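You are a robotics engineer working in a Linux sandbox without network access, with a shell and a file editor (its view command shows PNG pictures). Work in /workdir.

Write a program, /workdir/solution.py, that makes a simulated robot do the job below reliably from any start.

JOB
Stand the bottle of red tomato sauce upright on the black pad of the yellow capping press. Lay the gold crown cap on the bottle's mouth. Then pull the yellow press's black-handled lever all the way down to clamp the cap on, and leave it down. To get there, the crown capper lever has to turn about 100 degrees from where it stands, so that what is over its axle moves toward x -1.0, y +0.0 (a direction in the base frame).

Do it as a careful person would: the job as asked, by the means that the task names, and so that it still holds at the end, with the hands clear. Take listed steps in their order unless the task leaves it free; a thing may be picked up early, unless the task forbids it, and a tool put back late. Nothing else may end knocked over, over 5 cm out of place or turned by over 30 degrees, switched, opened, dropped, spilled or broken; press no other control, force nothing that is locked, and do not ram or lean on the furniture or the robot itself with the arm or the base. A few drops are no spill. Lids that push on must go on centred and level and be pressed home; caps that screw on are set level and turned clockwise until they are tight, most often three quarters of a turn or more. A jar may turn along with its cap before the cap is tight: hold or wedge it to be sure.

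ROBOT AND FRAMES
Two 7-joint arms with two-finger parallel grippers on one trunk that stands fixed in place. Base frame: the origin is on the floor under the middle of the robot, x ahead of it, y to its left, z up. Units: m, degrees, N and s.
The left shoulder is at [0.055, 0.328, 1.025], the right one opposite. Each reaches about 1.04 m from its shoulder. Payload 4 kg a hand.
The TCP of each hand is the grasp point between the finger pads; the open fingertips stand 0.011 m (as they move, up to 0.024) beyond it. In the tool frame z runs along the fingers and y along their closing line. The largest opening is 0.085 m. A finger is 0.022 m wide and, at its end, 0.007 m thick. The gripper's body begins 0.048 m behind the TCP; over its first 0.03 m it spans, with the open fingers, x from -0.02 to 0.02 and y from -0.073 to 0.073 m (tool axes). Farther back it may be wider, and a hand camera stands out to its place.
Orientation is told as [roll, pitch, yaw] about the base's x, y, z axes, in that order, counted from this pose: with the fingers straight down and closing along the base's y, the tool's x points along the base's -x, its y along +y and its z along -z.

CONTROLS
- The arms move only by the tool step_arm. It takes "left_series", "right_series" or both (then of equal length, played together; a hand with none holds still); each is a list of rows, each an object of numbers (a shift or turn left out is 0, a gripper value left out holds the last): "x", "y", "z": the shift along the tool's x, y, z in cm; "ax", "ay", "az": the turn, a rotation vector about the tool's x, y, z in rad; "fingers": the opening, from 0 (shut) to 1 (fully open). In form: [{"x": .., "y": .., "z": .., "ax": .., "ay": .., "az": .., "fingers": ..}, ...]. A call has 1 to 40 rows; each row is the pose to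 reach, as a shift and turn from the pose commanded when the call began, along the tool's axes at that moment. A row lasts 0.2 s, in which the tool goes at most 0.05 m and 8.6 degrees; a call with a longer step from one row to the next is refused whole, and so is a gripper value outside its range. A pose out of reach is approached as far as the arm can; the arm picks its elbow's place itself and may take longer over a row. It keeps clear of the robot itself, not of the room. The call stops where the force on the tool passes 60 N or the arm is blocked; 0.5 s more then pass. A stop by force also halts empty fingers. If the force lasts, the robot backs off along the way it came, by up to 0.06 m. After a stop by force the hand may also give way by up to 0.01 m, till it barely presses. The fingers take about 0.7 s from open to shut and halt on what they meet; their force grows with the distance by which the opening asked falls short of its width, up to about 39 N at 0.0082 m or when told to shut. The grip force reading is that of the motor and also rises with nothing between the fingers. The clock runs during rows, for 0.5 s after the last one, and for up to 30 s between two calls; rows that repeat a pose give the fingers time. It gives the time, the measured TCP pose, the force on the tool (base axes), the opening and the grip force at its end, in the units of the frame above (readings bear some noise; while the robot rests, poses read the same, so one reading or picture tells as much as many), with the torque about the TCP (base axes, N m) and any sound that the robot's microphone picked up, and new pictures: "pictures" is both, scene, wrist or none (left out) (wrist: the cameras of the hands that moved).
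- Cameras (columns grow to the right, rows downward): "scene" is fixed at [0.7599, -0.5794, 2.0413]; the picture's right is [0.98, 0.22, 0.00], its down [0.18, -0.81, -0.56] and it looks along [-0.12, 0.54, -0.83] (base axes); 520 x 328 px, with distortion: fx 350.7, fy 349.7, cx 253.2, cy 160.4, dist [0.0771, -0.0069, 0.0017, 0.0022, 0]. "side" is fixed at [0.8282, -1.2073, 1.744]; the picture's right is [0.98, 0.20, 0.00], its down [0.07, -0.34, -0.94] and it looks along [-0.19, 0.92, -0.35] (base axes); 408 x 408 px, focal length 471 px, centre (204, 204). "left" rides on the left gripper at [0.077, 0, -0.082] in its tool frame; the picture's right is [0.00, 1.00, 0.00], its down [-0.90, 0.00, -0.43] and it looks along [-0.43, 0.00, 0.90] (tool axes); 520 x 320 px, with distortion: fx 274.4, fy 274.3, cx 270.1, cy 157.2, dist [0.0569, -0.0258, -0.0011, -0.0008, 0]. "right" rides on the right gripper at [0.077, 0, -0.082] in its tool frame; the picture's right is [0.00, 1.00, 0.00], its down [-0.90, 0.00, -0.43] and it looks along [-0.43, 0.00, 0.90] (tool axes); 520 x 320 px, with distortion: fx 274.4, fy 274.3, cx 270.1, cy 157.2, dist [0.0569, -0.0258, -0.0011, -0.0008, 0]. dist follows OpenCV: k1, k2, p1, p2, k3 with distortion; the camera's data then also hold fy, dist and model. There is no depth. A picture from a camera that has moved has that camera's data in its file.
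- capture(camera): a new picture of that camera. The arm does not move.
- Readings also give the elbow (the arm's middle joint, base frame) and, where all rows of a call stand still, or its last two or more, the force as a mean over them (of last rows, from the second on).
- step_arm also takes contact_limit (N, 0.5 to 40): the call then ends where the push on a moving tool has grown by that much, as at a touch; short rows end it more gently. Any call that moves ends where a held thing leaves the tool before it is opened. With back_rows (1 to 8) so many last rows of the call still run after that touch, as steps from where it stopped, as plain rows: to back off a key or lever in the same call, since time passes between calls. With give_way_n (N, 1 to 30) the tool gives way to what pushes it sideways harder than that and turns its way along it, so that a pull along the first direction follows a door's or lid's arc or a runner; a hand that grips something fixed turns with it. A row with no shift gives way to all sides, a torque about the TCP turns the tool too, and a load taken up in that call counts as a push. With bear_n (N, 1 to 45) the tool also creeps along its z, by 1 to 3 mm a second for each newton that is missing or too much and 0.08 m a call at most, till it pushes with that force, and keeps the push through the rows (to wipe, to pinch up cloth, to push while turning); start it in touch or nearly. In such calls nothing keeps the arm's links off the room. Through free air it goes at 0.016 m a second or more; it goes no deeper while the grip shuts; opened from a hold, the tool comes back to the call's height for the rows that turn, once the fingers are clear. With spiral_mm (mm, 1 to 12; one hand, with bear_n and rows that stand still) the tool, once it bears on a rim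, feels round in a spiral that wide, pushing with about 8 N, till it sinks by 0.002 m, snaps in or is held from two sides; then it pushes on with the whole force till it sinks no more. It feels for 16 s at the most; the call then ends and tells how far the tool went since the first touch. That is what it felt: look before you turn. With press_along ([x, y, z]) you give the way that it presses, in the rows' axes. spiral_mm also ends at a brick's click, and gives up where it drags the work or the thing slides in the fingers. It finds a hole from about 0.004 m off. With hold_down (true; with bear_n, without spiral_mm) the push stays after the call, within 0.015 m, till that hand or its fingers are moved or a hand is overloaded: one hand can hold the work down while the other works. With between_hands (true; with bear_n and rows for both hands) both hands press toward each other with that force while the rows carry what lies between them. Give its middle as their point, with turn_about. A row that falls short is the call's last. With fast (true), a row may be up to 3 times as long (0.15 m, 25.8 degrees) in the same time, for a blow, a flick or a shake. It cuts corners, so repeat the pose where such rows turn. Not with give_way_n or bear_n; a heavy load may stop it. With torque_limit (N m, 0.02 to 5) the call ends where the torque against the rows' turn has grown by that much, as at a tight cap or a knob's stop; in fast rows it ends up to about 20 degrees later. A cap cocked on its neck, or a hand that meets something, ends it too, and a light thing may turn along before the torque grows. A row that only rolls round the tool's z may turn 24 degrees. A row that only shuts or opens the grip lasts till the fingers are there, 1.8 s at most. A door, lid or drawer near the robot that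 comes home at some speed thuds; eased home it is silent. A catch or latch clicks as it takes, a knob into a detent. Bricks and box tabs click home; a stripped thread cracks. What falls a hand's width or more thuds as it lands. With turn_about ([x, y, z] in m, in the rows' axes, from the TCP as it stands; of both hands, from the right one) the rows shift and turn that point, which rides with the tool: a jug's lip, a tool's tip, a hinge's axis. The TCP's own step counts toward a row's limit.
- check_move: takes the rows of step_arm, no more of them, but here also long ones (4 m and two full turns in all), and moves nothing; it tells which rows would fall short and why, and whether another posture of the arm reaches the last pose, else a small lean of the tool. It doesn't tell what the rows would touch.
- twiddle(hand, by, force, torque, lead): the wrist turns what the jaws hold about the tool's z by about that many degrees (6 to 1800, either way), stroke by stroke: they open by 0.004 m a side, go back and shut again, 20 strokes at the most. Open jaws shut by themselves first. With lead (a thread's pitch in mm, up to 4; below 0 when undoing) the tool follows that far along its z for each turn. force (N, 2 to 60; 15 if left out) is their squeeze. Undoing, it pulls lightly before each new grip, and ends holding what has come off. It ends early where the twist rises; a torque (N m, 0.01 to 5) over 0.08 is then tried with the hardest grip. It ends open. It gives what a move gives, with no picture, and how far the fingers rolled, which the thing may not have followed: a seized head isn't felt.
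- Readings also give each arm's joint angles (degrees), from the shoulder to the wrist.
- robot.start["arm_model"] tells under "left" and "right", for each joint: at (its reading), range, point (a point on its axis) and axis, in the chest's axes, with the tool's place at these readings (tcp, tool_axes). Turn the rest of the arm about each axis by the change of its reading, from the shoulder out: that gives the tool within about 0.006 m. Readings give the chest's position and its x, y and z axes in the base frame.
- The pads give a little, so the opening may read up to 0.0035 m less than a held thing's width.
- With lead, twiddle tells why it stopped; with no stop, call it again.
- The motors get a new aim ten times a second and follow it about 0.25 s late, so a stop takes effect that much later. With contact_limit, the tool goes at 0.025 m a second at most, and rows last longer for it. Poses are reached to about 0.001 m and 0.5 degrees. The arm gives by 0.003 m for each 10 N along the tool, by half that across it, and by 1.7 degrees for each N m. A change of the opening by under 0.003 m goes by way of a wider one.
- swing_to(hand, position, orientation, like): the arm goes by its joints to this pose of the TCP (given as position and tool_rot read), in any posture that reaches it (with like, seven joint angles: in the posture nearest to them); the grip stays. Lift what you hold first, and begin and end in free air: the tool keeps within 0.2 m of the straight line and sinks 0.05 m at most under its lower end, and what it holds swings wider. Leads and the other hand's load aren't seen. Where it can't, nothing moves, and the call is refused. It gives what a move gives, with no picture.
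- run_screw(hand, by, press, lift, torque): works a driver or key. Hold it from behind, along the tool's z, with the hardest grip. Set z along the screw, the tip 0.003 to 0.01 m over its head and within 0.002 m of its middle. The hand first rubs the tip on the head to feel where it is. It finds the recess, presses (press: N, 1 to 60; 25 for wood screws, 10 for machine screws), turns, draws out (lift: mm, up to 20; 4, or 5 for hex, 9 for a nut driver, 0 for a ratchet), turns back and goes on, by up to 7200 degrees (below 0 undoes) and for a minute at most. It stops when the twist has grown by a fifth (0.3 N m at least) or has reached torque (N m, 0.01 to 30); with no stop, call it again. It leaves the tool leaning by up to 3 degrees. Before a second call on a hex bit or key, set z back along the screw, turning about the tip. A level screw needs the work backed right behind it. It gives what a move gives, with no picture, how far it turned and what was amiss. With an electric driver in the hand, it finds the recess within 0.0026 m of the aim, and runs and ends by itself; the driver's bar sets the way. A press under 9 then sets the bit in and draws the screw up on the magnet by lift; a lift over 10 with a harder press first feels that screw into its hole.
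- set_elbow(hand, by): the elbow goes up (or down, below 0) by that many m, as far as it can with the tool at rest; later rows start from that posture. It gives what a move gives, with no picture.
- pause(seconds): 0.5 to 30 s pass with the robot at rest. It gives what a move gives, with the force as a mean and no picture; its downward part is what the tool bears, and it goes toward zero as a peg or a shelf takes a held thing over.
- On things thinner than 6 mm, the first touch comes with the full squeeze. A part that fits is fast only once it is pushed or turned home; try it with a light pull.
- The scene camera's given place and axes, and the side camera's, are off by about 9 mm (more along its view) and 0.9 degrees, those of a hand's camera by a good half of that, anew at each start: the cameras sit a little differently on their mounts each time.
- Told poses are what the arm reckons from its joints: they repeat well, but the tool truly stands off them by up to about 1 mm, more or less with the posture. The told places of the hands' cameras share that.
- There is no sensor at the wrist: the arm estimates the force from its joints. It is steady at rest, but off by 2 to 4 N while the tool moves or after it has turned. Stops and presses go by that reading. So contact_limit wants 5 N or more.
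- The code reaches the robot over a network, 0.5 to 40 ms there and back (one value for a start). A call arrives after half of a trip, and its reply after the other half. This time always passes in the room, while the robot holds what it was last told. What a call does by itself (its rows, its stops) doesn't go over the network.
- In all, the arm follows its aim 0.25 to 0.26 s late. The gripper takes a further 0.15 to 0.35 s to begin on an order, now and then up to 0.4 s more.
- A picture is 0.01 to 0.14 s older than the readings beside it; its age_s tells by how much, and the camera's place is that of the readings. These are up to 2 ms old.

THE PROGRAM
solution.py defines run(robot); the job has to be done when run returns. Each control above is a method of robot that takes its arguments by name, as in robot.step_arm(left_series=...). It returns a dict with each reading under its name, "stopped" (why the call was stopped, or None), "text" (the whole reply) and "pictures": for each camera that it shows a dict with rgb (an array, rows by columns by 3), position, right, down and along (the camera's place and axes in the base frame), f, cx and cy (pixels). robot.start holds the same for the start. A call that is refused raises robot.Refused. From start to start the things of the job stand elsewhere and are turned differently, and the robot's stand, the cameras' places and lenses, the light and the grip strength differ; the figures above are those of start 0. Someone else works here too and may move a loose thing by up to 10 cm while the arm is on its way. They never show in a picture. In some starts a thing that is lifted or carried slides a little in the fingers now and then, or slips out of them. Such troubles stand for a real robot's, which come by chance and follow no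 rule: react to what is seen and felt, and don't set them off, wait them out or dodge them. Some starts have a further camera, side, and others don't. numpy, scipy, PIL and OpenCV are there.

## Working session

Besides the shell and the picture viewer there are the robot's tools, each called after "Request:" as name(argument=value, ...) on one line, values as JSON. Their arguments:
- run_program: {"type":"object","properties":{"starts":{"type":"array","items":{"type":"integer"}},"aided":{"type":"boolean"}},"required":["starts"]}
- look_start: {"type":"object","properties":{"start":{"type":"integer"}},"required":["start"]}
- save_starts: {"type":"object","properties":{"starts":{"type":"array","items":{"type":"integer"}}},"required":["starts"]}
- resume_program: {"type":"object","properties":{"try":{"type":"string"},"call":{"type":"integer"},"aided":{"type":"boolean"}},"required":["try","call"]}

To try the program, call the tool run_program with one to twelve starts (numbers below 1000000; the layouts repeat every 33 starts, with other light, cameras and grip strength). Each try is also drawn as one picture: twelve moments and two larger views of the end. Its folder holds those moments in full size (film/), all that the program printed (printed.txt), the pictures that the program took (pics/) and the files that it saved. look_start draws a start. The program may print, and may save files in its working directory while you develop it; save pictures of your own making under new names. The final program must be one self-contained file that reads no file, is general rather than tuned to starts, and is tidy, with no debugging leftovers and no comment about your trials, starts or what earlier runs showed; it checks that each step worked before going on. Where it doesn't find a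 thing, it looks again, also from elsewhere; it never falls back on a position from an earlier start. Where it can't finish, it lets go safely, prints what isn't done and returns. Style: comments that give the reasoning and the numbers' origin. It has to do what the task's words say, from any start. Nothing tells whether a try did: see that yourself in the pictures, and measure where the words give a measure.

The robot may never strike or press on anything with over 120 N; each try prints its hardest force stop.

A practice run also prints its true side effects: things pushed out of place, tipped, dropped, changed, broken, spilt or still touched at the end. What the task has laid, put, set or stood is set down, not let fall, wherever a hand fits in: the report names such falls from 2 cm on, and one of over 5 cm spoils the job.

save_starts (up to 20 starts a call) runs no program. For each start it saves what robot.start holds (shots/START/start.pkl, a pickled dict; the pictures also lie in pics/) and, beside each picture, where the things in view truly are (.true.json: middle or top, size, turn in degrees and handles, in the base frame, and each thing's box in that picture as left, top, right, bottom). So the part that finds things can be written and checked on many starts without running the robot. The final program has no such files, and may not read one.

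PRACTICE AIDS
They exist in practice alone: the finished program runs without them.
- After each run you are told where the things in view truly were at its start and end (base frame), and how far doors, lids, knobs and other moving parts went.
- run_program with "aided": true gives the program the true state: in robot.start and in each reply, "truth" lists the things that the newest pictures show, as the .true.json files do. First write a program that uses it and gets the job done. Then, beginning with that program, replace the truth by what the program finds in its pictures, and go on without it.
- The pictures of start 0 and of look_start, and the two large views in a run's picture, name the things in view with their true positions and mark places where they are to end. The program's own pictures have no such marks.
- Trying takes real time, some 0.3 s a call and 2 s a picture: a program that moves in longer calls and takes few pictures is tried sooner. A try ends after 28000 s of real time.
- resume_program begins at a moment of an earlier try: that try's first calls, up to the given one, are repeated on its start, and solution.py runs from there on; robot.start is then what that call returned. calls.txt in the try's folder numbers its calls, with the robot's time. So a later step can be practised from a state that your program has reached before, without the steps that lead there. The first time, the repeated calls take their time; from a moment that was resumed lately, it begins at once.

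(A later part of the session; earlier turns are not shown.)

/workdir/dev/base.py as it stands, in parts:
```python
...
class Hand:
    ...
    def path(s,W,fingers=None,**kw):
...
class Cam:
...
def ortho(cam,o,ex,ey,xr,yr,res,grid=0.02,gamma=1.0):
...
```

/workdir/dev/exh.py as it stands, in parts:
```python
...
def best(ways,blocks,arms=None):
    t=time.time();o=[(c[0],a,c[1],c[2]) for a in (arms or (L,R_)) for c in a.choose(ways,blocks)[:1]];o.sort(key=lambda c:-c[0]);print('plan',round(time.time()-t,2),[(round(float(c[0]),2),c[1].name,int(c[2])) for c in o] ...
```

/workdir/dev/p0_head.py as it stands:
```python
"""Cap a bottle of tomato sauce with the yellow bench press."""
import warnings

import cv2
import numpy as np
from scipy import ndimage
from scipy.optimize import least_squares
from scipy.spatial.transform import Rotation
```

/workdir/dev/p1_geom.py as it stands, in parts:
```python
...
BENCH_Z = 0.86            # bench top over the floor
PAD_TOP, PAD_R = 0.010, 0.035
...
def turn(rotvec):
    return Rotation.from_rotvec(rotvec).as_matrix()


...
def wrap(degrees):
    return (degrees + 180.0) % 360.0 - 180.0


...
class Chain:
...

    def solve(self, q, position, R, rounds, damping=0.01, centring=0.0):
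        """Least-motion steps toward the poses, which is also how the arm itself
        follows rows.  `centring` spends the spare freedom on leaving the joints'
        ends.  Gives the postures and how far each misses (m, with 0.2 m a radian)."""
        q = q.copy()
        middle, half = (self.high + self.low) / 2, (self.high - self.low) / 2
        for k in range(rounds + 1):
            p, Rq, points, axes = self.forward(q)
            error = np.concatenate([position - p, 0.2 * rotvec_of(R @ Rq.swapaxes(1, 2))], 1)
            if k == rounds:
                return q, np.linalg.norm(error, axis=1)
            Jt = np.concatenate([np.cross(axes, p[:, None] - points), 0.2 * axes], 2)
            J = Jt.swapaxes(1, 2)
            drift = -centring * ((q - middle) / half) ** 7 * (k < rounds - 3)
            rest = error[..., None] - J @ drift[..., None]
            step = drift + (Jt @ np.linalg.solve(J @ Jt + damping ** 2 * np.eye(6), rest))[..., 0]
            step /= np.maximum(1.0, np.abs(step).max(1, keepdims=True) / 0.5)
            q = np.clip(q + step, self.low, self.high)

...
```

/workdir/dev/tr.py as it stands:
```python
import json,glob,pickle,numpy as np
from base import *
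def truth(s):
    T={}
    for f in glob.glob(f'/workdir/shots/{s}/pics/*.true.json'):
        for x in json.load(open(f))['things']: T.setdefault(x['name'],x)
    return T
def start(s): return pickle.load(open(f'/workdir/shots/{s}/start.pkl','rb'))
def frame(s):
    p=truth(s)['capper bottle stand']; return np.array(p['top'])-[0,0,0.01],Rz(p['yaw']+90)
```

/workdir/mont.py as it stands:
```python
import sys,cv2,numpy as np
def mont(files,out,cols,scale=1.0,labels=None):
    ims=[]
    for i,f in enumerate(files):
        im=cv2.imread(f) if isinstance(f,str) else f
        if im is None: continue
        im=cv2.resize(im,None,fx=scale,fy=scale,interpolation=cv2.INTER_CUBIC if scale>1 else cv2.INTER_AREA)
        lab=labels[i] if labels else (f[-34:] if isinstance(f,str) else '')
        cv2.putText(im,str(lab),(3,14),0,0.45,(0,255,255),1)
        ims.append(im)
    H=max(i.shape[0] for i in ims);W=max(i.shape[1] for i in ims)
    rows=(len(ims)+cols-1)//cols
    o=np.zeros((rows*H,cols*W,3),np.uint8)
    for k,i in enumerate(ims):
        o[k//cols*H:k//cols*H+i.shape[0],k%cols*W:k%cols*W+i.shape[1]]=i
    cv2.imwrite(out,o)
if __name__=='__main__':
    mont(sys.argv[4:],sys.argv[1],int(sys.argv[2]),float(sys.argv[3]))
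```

View /workdir/v/a.png

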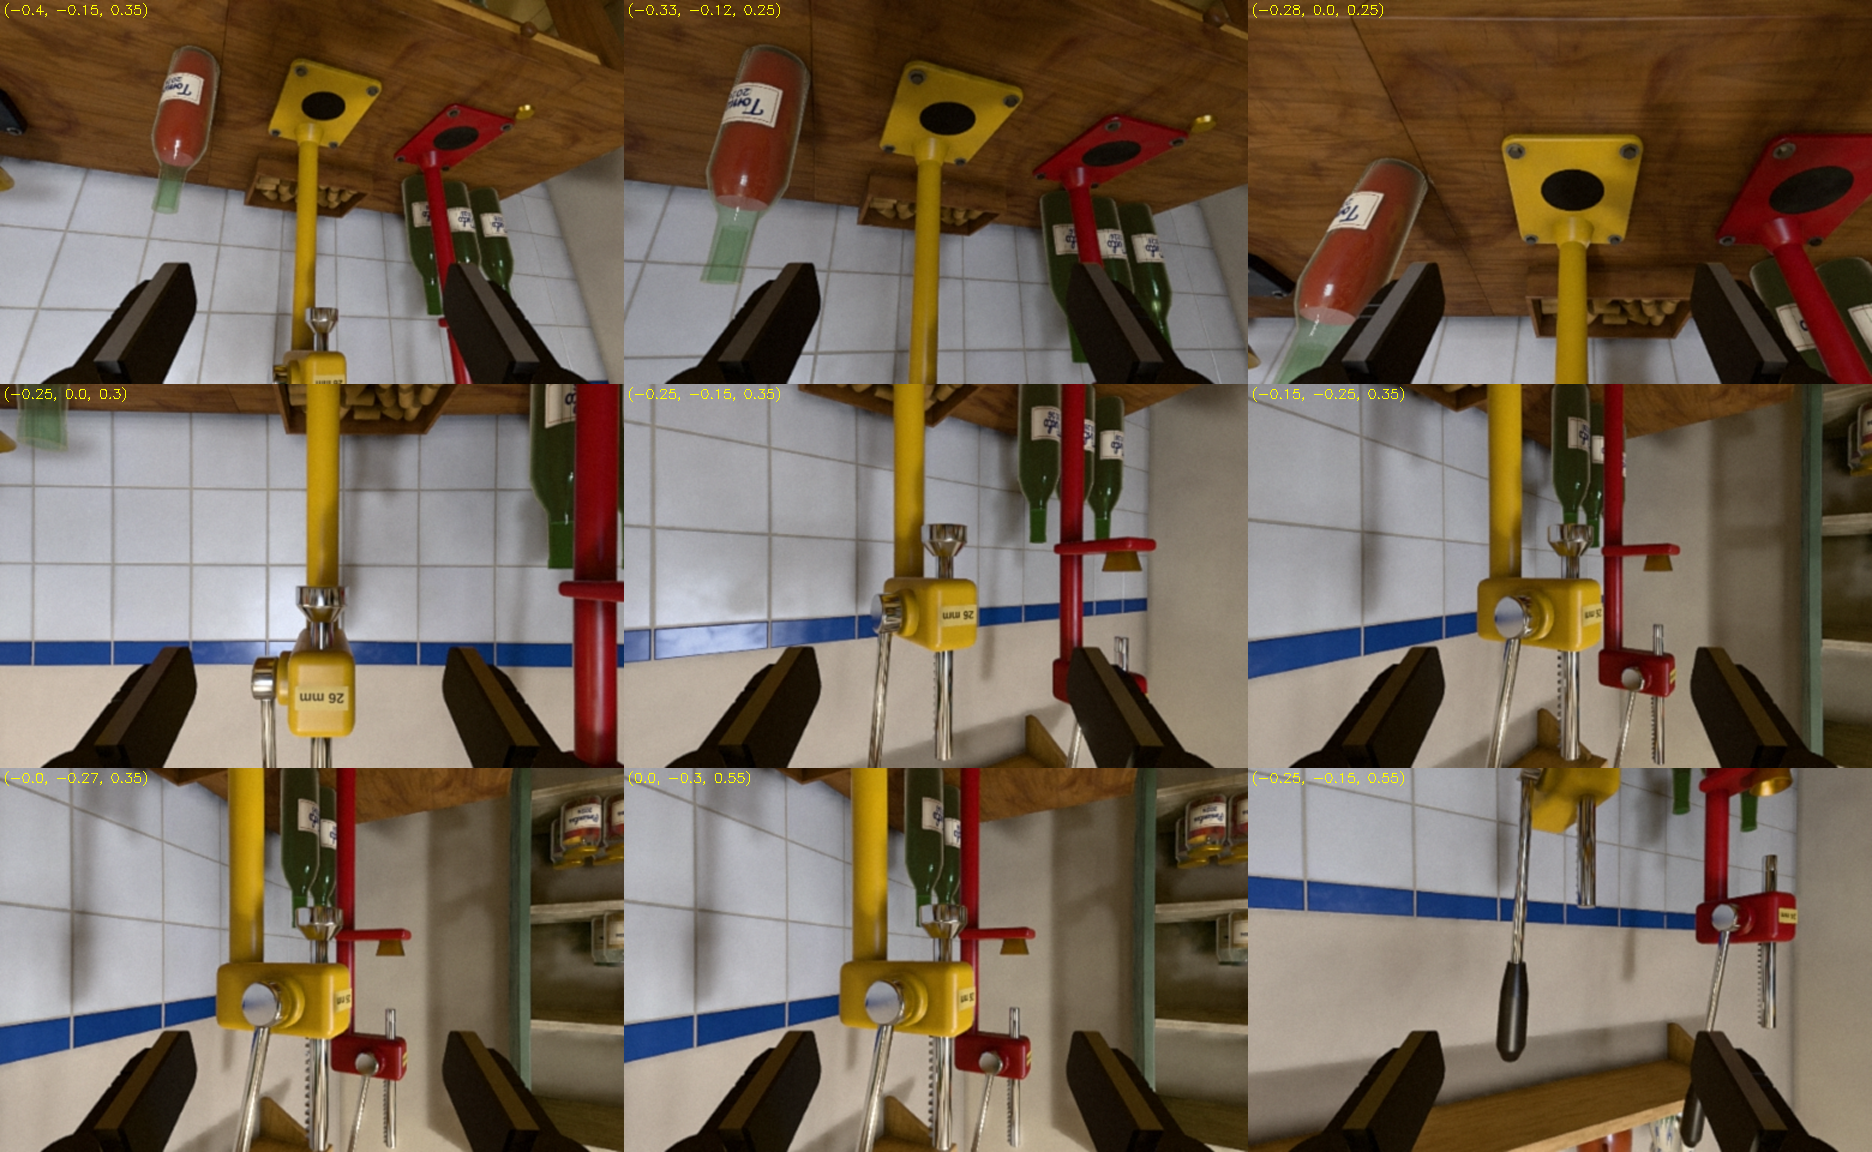

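View /workdir/v/b.png

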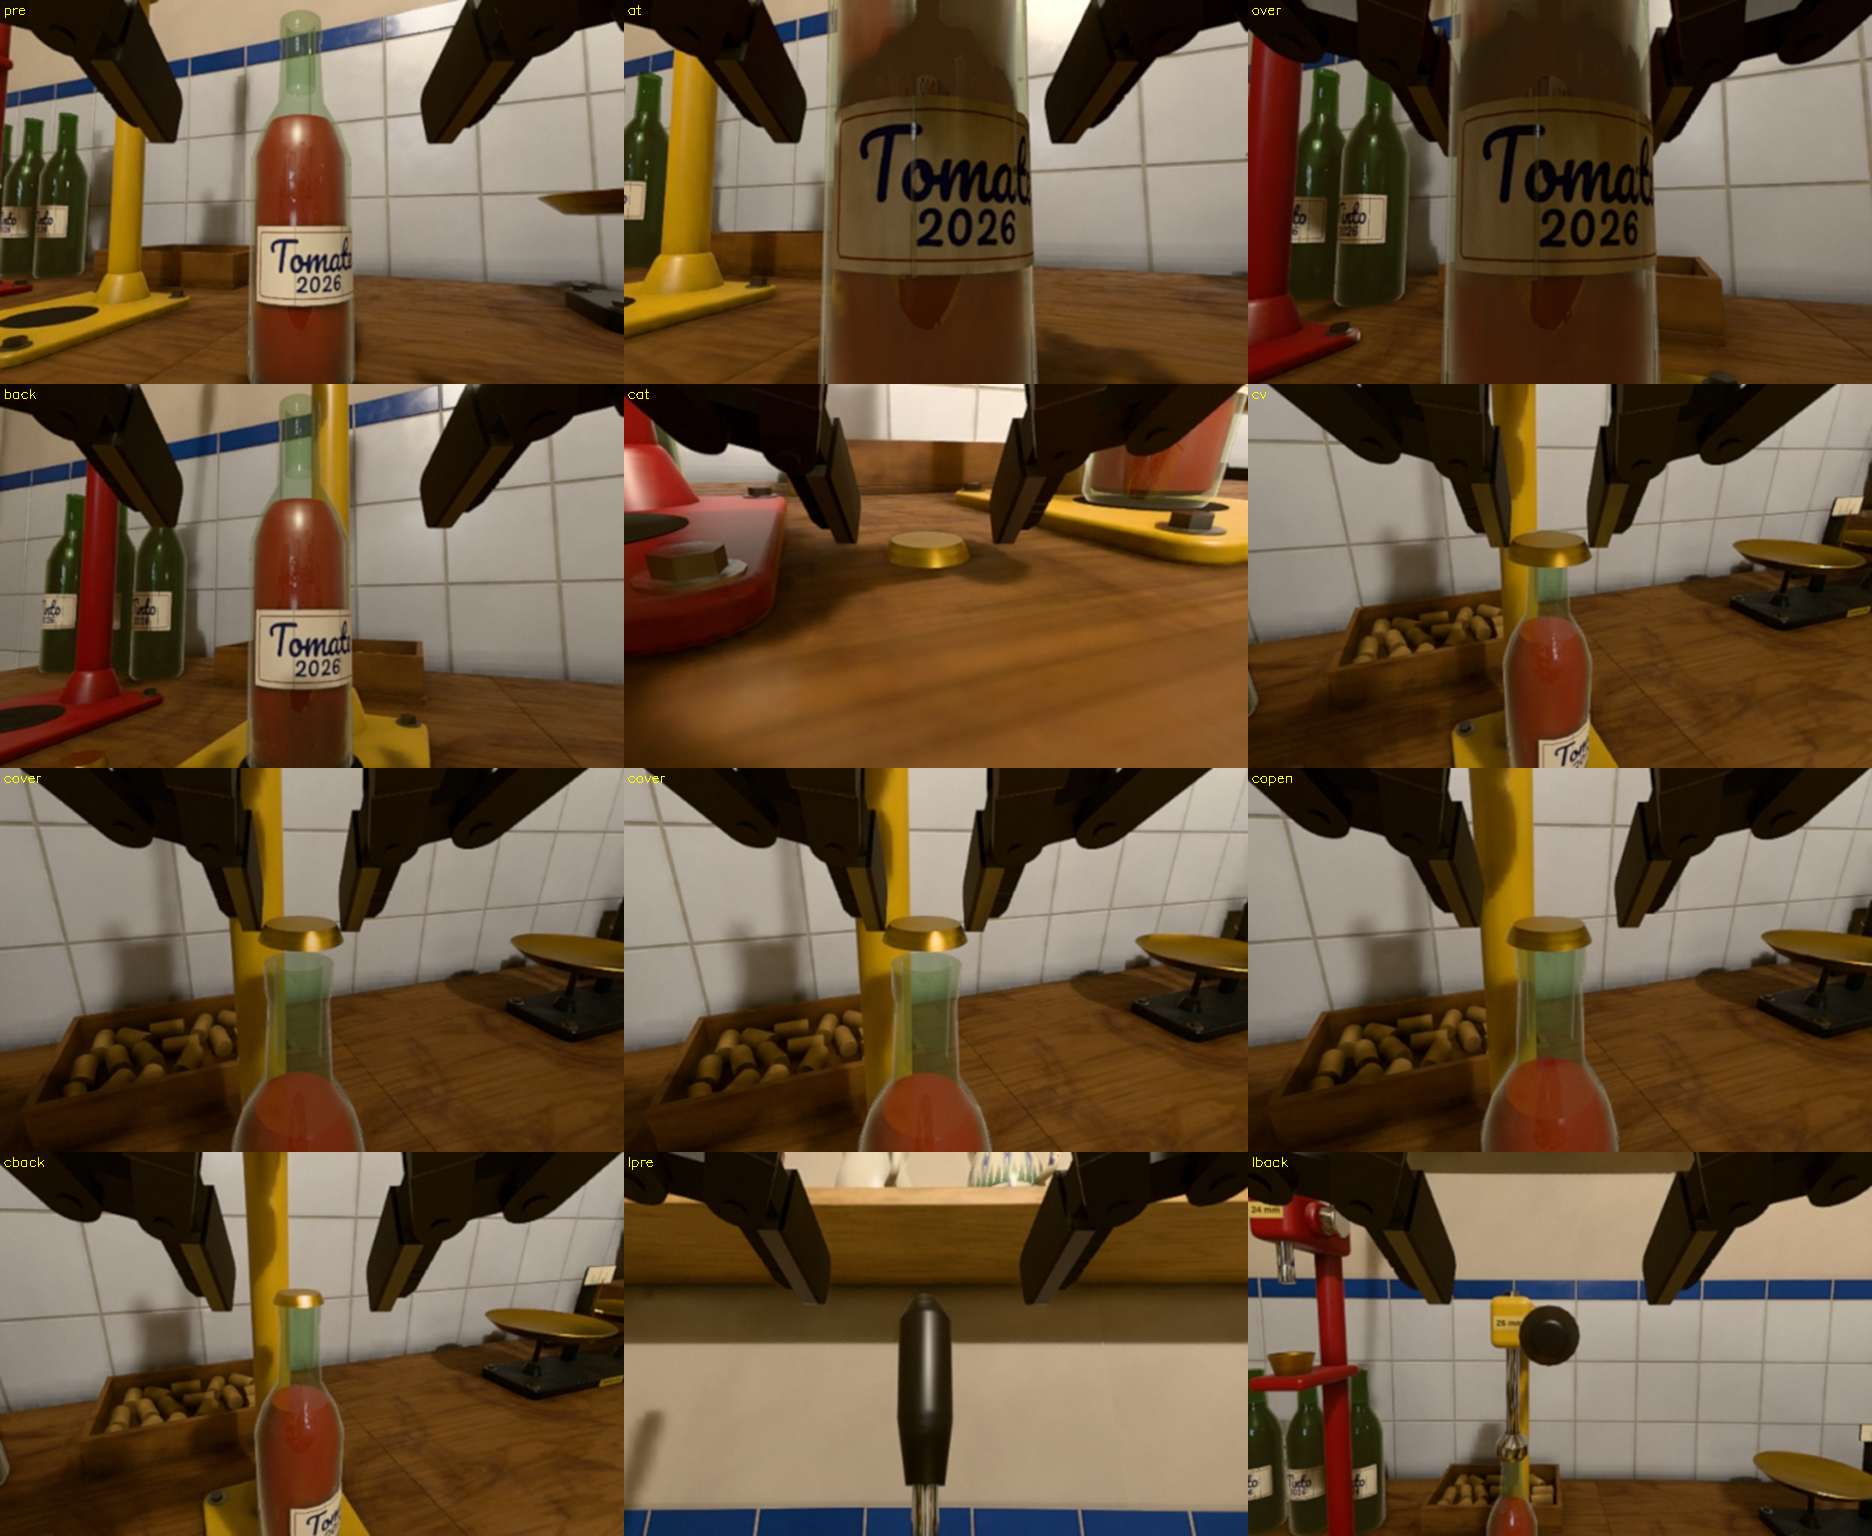

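```bash
cd /workdir/dev; cat > an6.py <<'E'
from tr import *
import sys;sys.path.insert(0,'..')
from mont import mont
ims=[];labs=[]
for s in range(40):
    st=start(s);o,R=frame(s)
    for cam in ('scene','side'):
        c=Cam(st['pictures'][cam])
        im=ortho(c,o+[0,0,0.01],-R[:,1],R[:,0],(-0.42,0.45),(-0.25,0.33),0.004,0)
        ims.append(im);labs.append(f'{s} {cam}')
mont(ims,'../v/a.png',8,1.05,labs)
E
python3 an6.py
```

```text
(no output)
```

View /workdir/v/a.png

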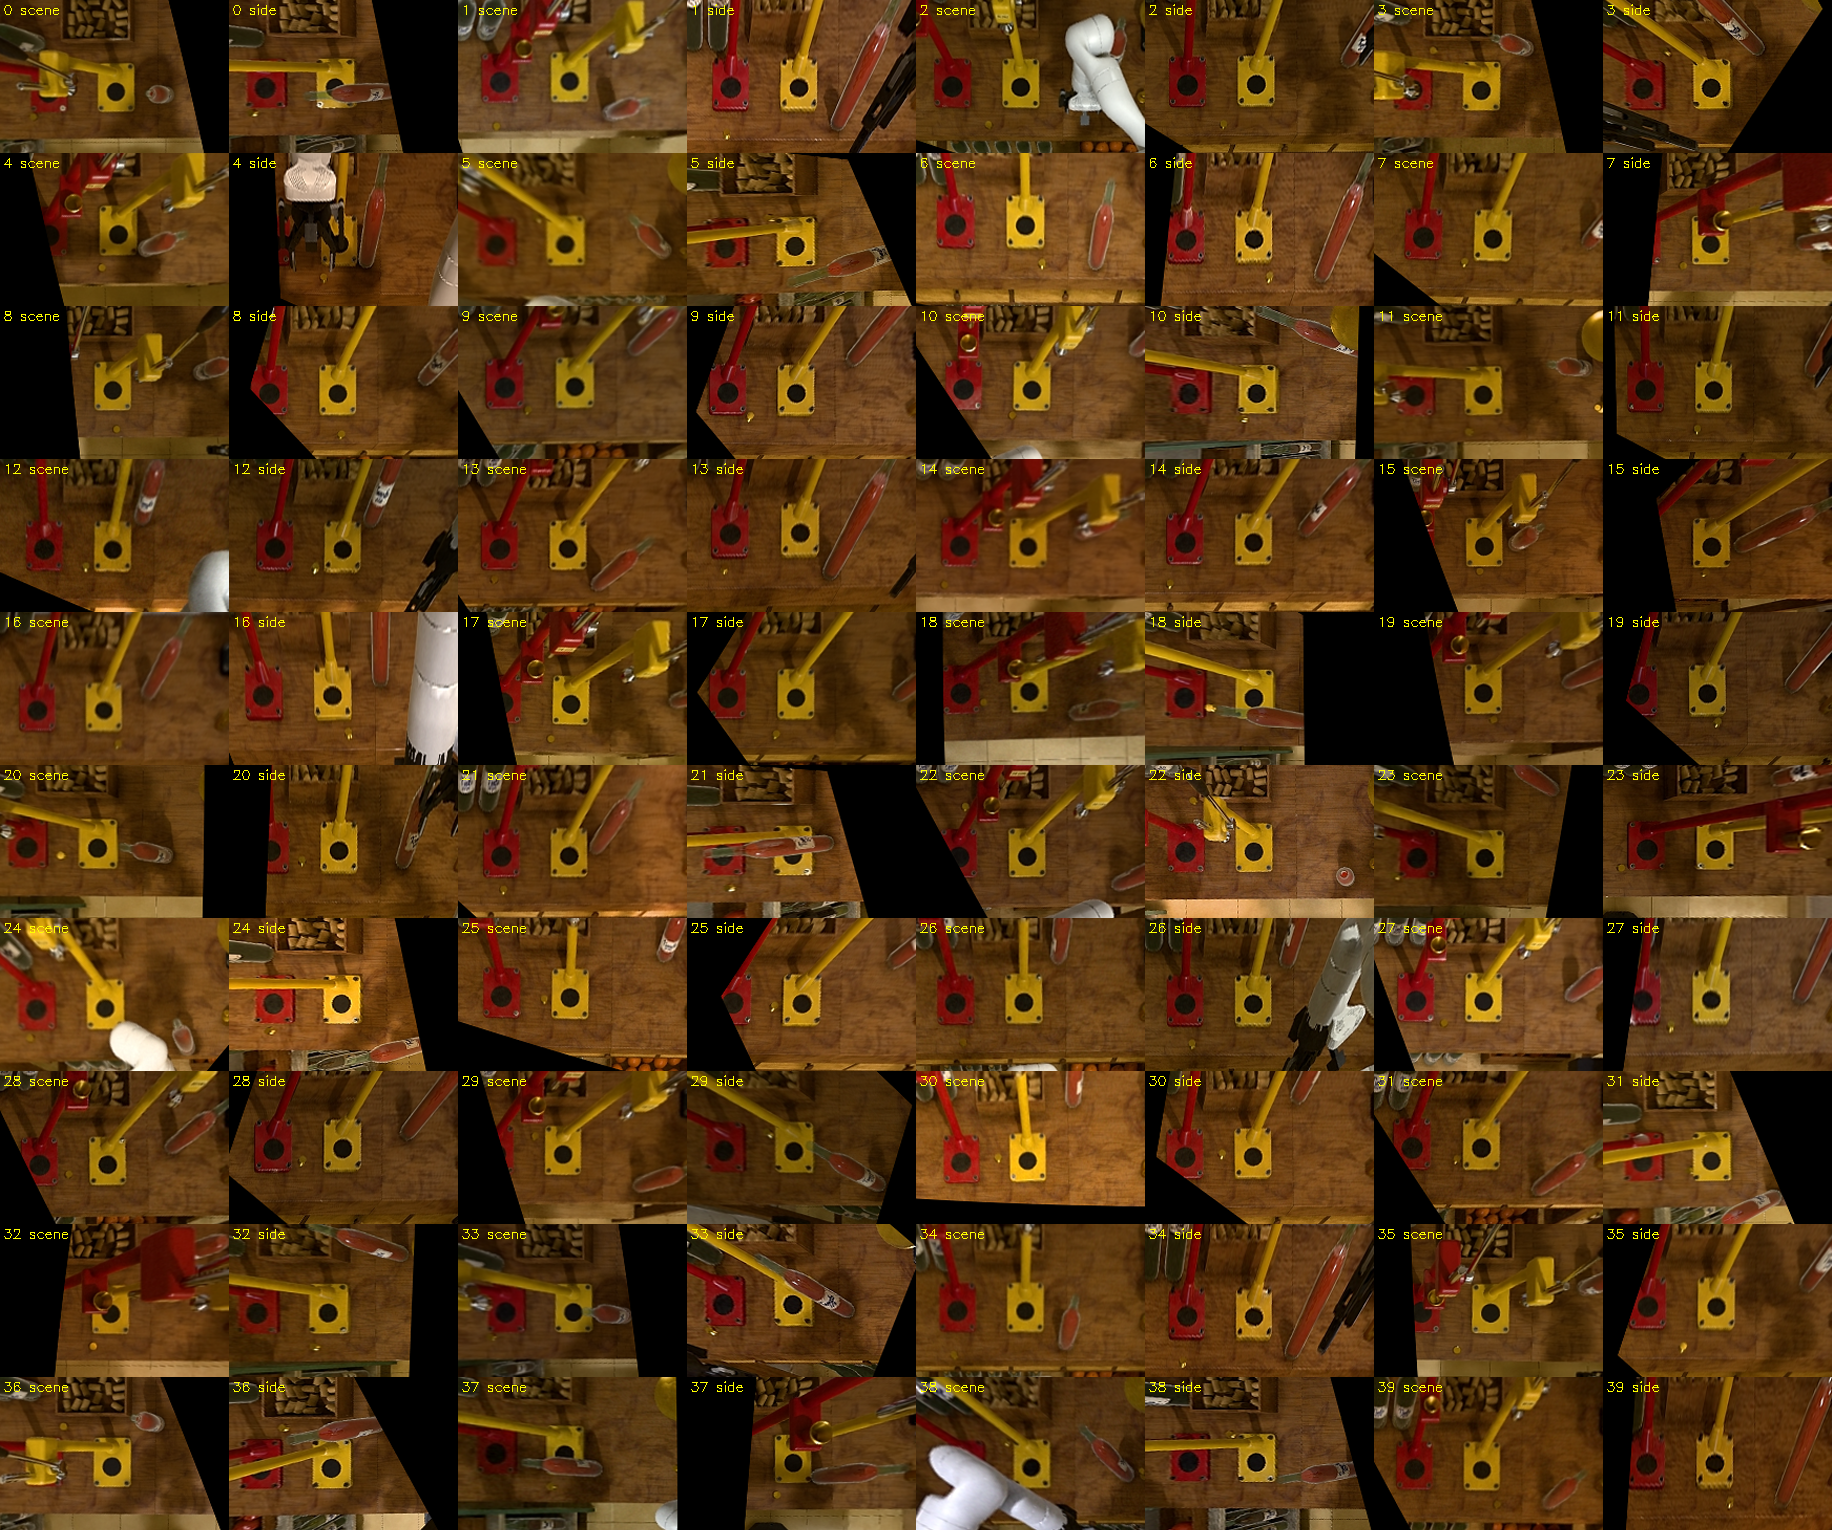

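```bash
cd /workdir/dev; cat > an7.py <<'E'
from tr import *
import sys;sys.path.insert(0,'..')
from mont import mont
rows=[]
pl=np.zeros((900,900,3),np.uint8)+255
for s in range(40):
    st=start(s);o,R=frame(s)
    for cam in ('scene','side'):
        c=Cam(st['pictures'][cam])
        im=ortho(c,o+[0,0,0.01],-R[:,1],R[:,0],(-0.42,0.45),(-0.15,0.13),0.004,0)[...,::-1].reshape(-1,3).astype(float)
        im=im[im.max(1)>40]
        im=im[np.random.permutation(len(im))[:1500]]
        x=im[:,1]/(im[:,0]+1e-3);y=im[:,2]/(im[:,0]+1e-3)
        for a,b,cc in zip(x,y,im):
            if a<1.2 and b<1.2: pl[int(b*749),int(a*749)]=cc[::-1]
for g in np.arange(0,1.2,0.1):
    k=int(g*749);pl[k,::6]=0;pl[::6,k]=0;cv2.putText(pl,'%.1f'%g,(k,890),0,0.4,(0,0,0));cv2.putText(pl,'%.1f'%g,(0,k+10),0,0.4,(0,0,0))
cv2.imwrite('../v/a.png',pl)
E
python3 an7.py
```

```text
(no output)
```

View /workdir/v/a.png

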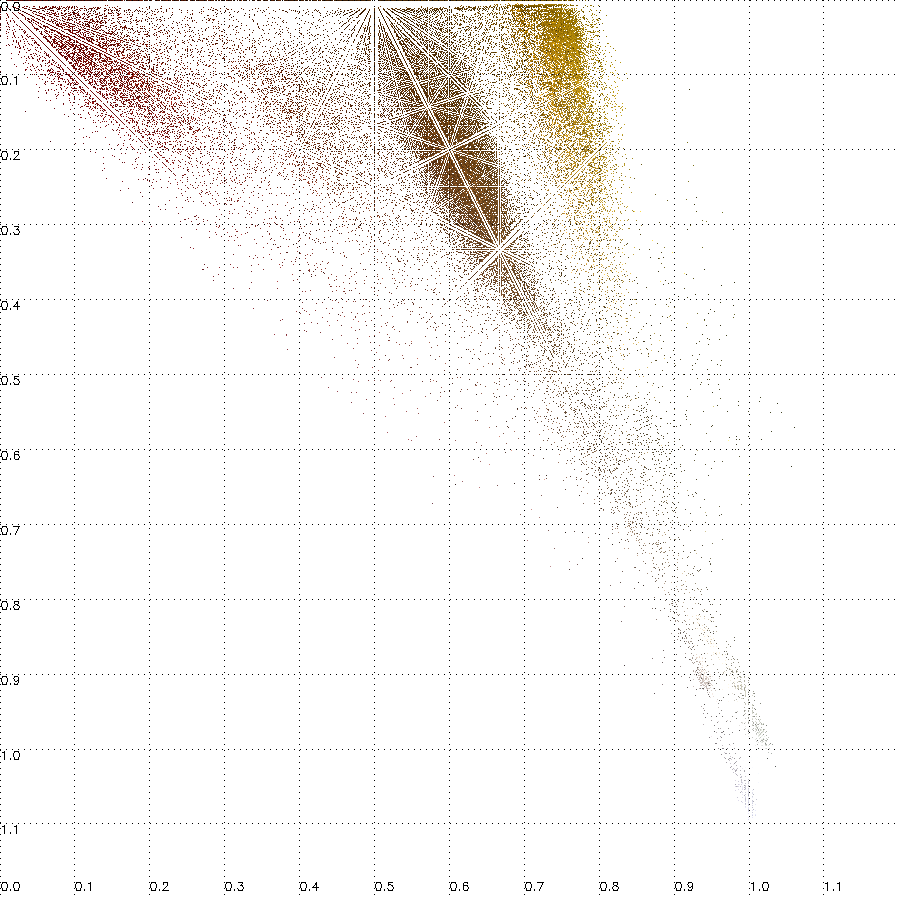

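```bash
cd /workdir/dev; cat > p3_view.py <<'E'

# ------------------------------------------------------------------ pictures
def ramp(value, zero, one):
    return np.clip((value - zero) / (one - zero), 0.0, 1.0)


class View:
    """One picture with its camera.  `mount` corrects the camera's told place: a shift
    and a rotation vector, both in the camera's own axes."""

    def __init__(self, picture, mount=None):
        self.rgb = picture["rgb"].astype(np.float32)
        self.told_position = np.array(picture["position"], float)
        axes = np.array([picture["right"], picture["down"], picture["along"]], float).T
        self.told_axes = Rotation.from_matrix(axes).as_matrix()
        self.focal = np.array([picture["f"], picture.get("fy", picture["f"])], float)
        self.centre = np.array([picture["cx"], picture["cy"]], float)
        self.dist = np.array(picture.get("dist", np.zeros(5)), float)
        self.place(np.zeros(6) if mount is None else mount)

        # Wood, tiles, steel and shadows have G close to (R + B) / 2 in any light.  The
        # excess of G, as a share of the brightness, is about +0.2 on yellow paint and
        # gold, -0.18 on the sauce and -0.42 on red paint.
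        r, g, b = cv2.split(cv2.GaussianBlur(self.rgb, (0, 0), 0.6))
        self.bright = np.maximum(np.maximum(r, g), b)
        self.tint = (g - (r + b) / 2) / (self.bright + 8)
        self.yellow = ramp(self.tint, 0.07, 0.14) * ramp((r - g) / (self.bright + 8), 0.02, 0.1)
        self.red = ramp(self.tint, -0.2, -0.3)
        self.dark = ramp(self.bright, 90, 55) * ramp(np.abs(self.tint), 0.14, 0.07)

    def place(self, mount):
        self.position = self.told_position + self.told_axes @ mount[:3]
        self.axes = self.told_axes @ turn(mount[3:])

    def flat(self, points):
        """Where points fall on a plane 1 m ahead of the camera."""
        c = (points - self.position) @ self.axes
        depth = np.maximum(c[..., 2:], 1e-3)
        return np.clip(c[..., :2] / depth, -1.6, 1.6)    # the lens model holds no farther out

    def project(self, points):
        flat = self.flat(points)
        x, y = flat[..., 0], flat[..., 1]
        k1, k2, p1, p2, k3 = self.dist
        r2 = x * x + y * y
        near = np.minimum(r2, 1.6)
        gain = 1 + near * (k1 + near * (k2 + near * k3))
        bent = np.stack([x * gain + 2 * p1 * x * y + p2 * (r2 + 2 * x * x),
                         y * gain + p1 * (r2 + 2 * y * y) + 2 * p2 * x * y], -1)
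        return bent * self.focal + self.centre

    def shows(self, pixels, border=1):
        size = np.array(self.rgb.shape[1::-1])
        return ((pixels >= border) & (pixels <= size - 1 - border)).all(-1)

    def read(self, layer, pixels):
        """Values of a layer at fractional pixels, of any shape."""
        spots = pixels.reshape(-1, 2).astype(np.float32)
        count = len(spots)
        spots = np.resize(spots, (count // 1024 + 1, 1024, 2))     # remap wants a picture
        values = cv2.remap(layer, spots, None, cv2.INTER_LINEAR, borderMode=cv2.BORDER_REPLICATE)
        return values.reshape(-1, *layer.shape[2:])[:count].reshape(pixels.shape[:-1] + layer.shape[2:])

    def share(self, layer, points, unseen=0.0):
        """Mean of a layer over the last axis of points; `unseen` counts outside the picture."""
        pixels = self.project(points)
        return np.where(self.shows(pixels), self.read(layer, pixels), unseen).mean(-1)


def lattice(xs, ys, zs):
    return np.stack(np.meshgrid(xs, ys, zs, indexing="ij"), -1).reshape(-1, 3)


def ring(radius, z, count=48, x=0.0, y=0.0):
    a = np.arange(count) * 2 * np.pi / count
    return np.stack([x + radius * np.cos(a), y + radius * np.sin(a), np.full(count, z)], 1)


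def peaks(score, apart, count):
    """Indices of the highest local maxima of a grid of scores."""
    tops = np.argwhere(score == ndimage.maximum_filter(score, apart))
    return tops[np.argsort(-score[tuple(tops.T)])[:count]]


# ------------------------------------------------------------------ the press
CORKER_Y = 0.26           # the red corker stands beside the press, on a like base plate


def press_match(view, poses):
    """How well the colours fit the press and the corker at poses (x, y, yaw); 1 at best."""
    plate = np.vstack([ring(0.045, PAD_TOP, 10), ring(0.06, PAD_TOP, 14),
                       lattice((-0.04, 0.065), (-0.058, 0.058), PAD_TOP)])
    pad = np.vstack([ring(0.012, PAD_TOP, 4), ring(0.026, PAD_TOP, 8)])
    around = np.vstack([lattice(np.linspace(-0.07, 0.1, 5), (-0.085, 0.085), 0.0),
                        lattice((-0.092, 0.122), np.linspace(-0.06, 0.06, 4), 0.0)])
    column = lattice(0.068, 0.0, np.linspace(0.04, 0.34, 10))
    head = lattice((-0.005, 0.035, 0.075), (-0.008, 0.008), (0.38, 0.405))
    beside = np.array([0.0, CORKER_Y, 0.0])
    groups = [(view.yellow, plate, 3), (view.dark, pad, 2), (1 - view.yellow, around, 1),
              (view.yellow, column, 2), (view.yellow, head, 1), (view.red, plate + beside, 1.5),
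              (view.dark, pad + beside, 0.5), (view.red, column * (1, 1, 1.5) + beside, 1.5)]
    turns = Rotation.from_euler("z", poses[:, 2:], degrees=True).as_matrix()
    origins = np.c_[poses[:, :2], np.full(len(poses), BENCH_Z)]
    total = sum(weight * view.share(layer, points @ turns.swapaxes(1, 2) + origins[:, None], 0.3)
                for layer, points, weight in groups)
    return total / sum(weight for _, _, weight in groups)


def polish_press(view, pose):
    """Climb from a pose (x, y, yaw) to the best match nearby: (match, pose)."""
    for size in (1.0, 1.0, 0.5, 0.25):
        steps = size * np.arange(-2, 3)
        poses = pose + lattice(0.006 * steps, 0.006 * steps, 2.5 * steps)
        match = press_match(view, poses)
        pose = poses[match >= match.max() - 0.002].mean(0)
    return match.max(), pose


def spot_press(view):
    """Search all that the arms could reach for a dark disc on yellow, then try every
    turn of the press about the best spots: (match, pose)."""
    cell = 0.005
    xs, ys = np.arange(-0.6, 1.4, cell), np.arange(-1.4, 1.4, cell)
    pixels = view.project(lattice(xs, ys, BENCH_Z + PAD_TOP)).reshape(len(xs), len(ys), 2)
    radius = np.hypot(*np.mgrid[-13:14, -13:14]) * cell
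    found = 1.0
    for layer, mask in ((view.yellow, (radius > 0.04) & (radius < 0.064)),
                        (view.dark, radius < 0.028)):
        rectified = view.read(layer, pixels) * view.shows(pixels)
        found = found * (0.1 + cv2.filter2D(rectified, -1, (mask / mask.sum()).astype(np.float32)))
    poses = np.vstack([lattice(xs[i] + np.array([-0.012, 0, 0.012]),
                               ys[j] + np.array([-0.012, 0, 0.012]), np.arange(-180, 180, 6))
                       for i, j in peaks(found, 9, 12)])
    return polish_press(view, poses[np.argmax(press_match(view, poses))])
E
cat > t1.py <<'E'
exec(open('p0_head.py').read()+open('p1_geom.py').read()+open('p3_view.py').read())
import tr,time
for s in range(40):
    st=tr.start(s);p=tr.truth(s)['capper bottle stand'];out=[]
    for cam in ('scene','side','left','right'):
        t=time.time();m,pose=spot_press(View(st['pictures'][cam]))
        out.append('%s %.2f %4.0f %4.0f %6.1f'%(cam,m,(pose[0]-p['top'][0])*1e3,(pose[1]-p['top'][1])*1e3,wrap(pose[2]-p['yaw']-90)))
    print(s,' | '.join(out),'%.2f'%(time.time()-t))
E
python3 t1.py
```

```text
0 scene 0.85  -16  -19    0.3 | side 0.73    3   18    2.1 | left 0.46  -30   61 -154.1 | right 0.45  -43    3 -115.6 0.11
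1 scene 0.93   18  -19    1.8 | side 0.90   -4   -2    0.3 | left 0.44  -51   29  -78.9 | right 0.47  -66 -651 -151.9 0.11
2 scene 0.88    3   16    0.3 | side 0.91   14   -7    2.2 | left 0.54   -7   -2   12.3 | right 0.43   23 -1061 -167.4 0.10
3 scene 0.81  -10   10    0.2 | side 0.91    3    6    1.2 | left 0.46 -261  445   67.6 | right 0.46   11   -2 -168.1 0.10
4 scene 0.89   20  -27    0.8 | side 0.56   -8    2   -4.4 | left 0.54   -7    3    0.4 | right 0.45   38 -1056  -93.5 0.10
5 scene 0.49  253 -620  156.4 | side 0.82  -25    9   -3.8 | left 0.50  -37    5   -5.8 | right 0.45  -10  -60   22.8 0.10
6 scene 0.90   11  -53   -0.4 | side 0.93    4   -2   -0.2 | left 0.47  196 1316  120.9 | right 0.53   -6   -8  -72.0 0.11
7 scene 0.87  -11  -25    1.1 | side 0.67   -2   27   -5.3 | left 0.44 -100  792   60.2 | right 0.47 -238 -608  155.6 0.10
8 scene 0.73   16   -5    0.3 | side 0.90   -1    9    1.3 | left 0.63    3   10 -103.9 | right 0.41  161 -544  -77.1 0.10
9 scene 0.88    9  -36    2.6 | side 0.97    3    3   -0.1 | left 0.42  -86   63   12.8 | right 0.48 -124 -643 -114.2 0.10
10 scene 0.89   11  -20    0.6 | side 0.92    6   -4    2.2 | left 0.57   14   -2   -0.2 | right 0.44  -20 -184  -67.4 0.10
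11 scene 0.84   -4    6    1.6 | side 0.90    9   -4   -0.9 | left 0.51    2    5  -84.4 | right 0.43   50 -600  -23.6 0.10
12 scene 0.92  -14    4    1.1 | side 0.95  -16    1   -0.3 | left 0.47 -195  747  -56.6 | right 0.47  -93 -568  -76.8 0.11
13 scene 0.99   -6    9    0.0 | side 0.93   32  -40    1.3 | left 0.45 -233  561  -51.2 | right 0.44  -89 -656 -100.0 0.10
14 scene 0.98   -6   -2   -0.4 | side 0.98   15   -4    0.2 | left 0.42  -87   56  -57.2 | right 0.49  -94 -615  -99.4 0.11
15 scene 0.86   -0    0   -4.8 | side 0.83    2   10    1.6 | left 0.44  -90   85  -55.8 | right 0.50  -95 -623 -127.7 0.11
16 scene 0.90   26   40    0.2 | side 0.93   29  -13    0.1 | left 0.45   57 1194  -12.0 | right 0.50 -468 -255 -175.0 0.11
17 scene 0.49 -481    2   34.4 | side 0.85    3    3    0.4 | left 0.50    4   -1 -101.0 | right 0.47  -49 -1046 -122.5 0.11
18 scene 0.95   24  -12    0.3 | side 0.88    9    9    0.0 | left 0.57  -15   11   -0.3 | right 0.50    1  -10 -171.4 0.11
19 scene 0.87   18  -17   -2.9 | side 0.92   30   -3    1.3 | left 0.47  -61   55 -117.6 | right 0.47  -59   44  -63.3 0.11
20 scene 0.79   21   54   -0.2 | side 0.75    8   -3    0.0 | left 0.49   25    7 -109.1 | right 0.49  -51 -1023 -111.8 0.11
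21 scene 0.97   -9    9    0.8 | side 0.60   15   19    2.3 | left 0.44  -50   64  -92.4 | right 0.46  -49 -576 -127.0 0.11
22 scene 0.95  -16   -3    0.7 | side 0.97    8    5    1.1 | left 0.63    9    5    1.1 | right 0.43   -6 -802  -41.4 0.11
23 scene 0.90  -24   -2   -4.2 | side 0.87   11   -7    1.6 | left 0.64    7   -2   -8.0 | right 0.41   74 -368   12.2 0.11
24 scene 0.88  -12   24    1.4 | side 0.87   10   -7    1.6 | left 0.42   13  680  -18.6 | right 0.43  -42 -541  -41.3 0.11
25 scene 0.95   18  -28   -0.2 | side 0.89   -9  -18    0.4 | left 0.42 -117  794    3.2 | right 0.50 -100 -632 -119.7 0.11
26 scene 0.92   15   -2    0.3 | side 0.89   14   -3    3.2 | left 0.46  -48   97  -91.4 | right 0.47 -131 -624 -169.8 0.11
27 scene 0.99    4  -13   -0.9 | side 0.83    9  -20    0.8 | left 0.44   -5  752 -147.1 | right 0.49 -467 -240  174.2 0.11
28 scene 0.96  -10   25    0.5 | side 0.96   17  -34    1.1 | left 0.44  -54   44 -143.6 | right 0.47  -71 -601 -126.5 0.10
29 scene 0.89   12   19   -4.0 | side 0.94   26   18    0.3 | left 0.52  -19   -2   -1.3 | right 0.46  -23 -810  142.1 0.10
30 scene 0.92  -12    1    1.3 | side 0.94   14    4    0.3 | left 0.45 -134  133  -48.1 | right 0.47  -86 -663 -128.3 0.10
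31 scene 0.94   34  -17   -1.3 | side 0.89   -0   14   -0.2 | left 0.44 -194  590  -32.9 | right 0.46  -65 -625 -120.0 0.11
32 scene 0.60  -13   -3   -6.6 | side 0.81  -10   48   -0.1 | left 0.58    4   -7    1.2 | right 0.45    5 -808 -152.8 0.10
33 scene 0.92   -5  -16   -0.1 | side 0.94   21   22   -0.4 | left 0.47   -5   15   -1.4 | right 0.46  -69  -13  -75.5 0.10
34 scene 0.88    4    0   -0.3 | side 0.88   -7   21    0.3 | left 0.43 -129  226  -31.2 | right 0.48 -227 -537  164.7 0.10
35 scene 0.84   -3  -19    1.6 | side 0.91   14  -13    0.0 | left 0.55   -3   -8   -4.8 | right 0.42  184 -635   18.3 0.10
36 scene 0.76   -6   -4    0.5 | side 0.92  -19   34    0.1 | left 0.59   -6   -1    0.8 | right 0.45  -50 -514  -71.4 0.10
37 scene 0.82   53   15    3.3 | side 0.73    1   16   -3.0 | left 0.55  -10    5    1.8 | right 0.41   66 -649    9.7 0.11
38 scene 0.80  -12  -17   -3.0 | side 0.88    9   -3    0.3 | left 0.49  -18  -13   -4.5 | right 0.45  -26  -71    9.7 0.11
39 scene 0.96    9   23   -0.9 | side 0.87   -1   -4    1.5 | left 0.47  129 1250  -34.0 | right 0.57  -10    5  -30.2 0.10
```

```bash
cd /workdir/dev; cat > t2.py <<'E'
exec(open('p0_head.py').read()+open('p1_geom.py').read()+open('p3_view.py').read())
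import tr,time,sys
sys.path.insert(0,'..')
from mont import mont
ims=[]
for s in (5,17,32,30):
    v=View(tr.start(s)['pictures']['scene'])
    p=np.array(tr.truth(s)['capper bottle stand']['top']);u=v.project(p).astype(int)
    sl=np.s_[max(u[1]-90,0):u[1]+50,max(u[0]-70,0):u[0]+70]
    ims+=[v.rgb[sl][...,::-1].astype(np.uint8),(np.dstack([v.dark,v.yellow,np.maximum(v.yellow,v.red)])[sl]*255).astype(np.uint8)]
mont(ims,'../v/a.png',4,3)
E
python3 t2.py
```

```text
(no output)
```

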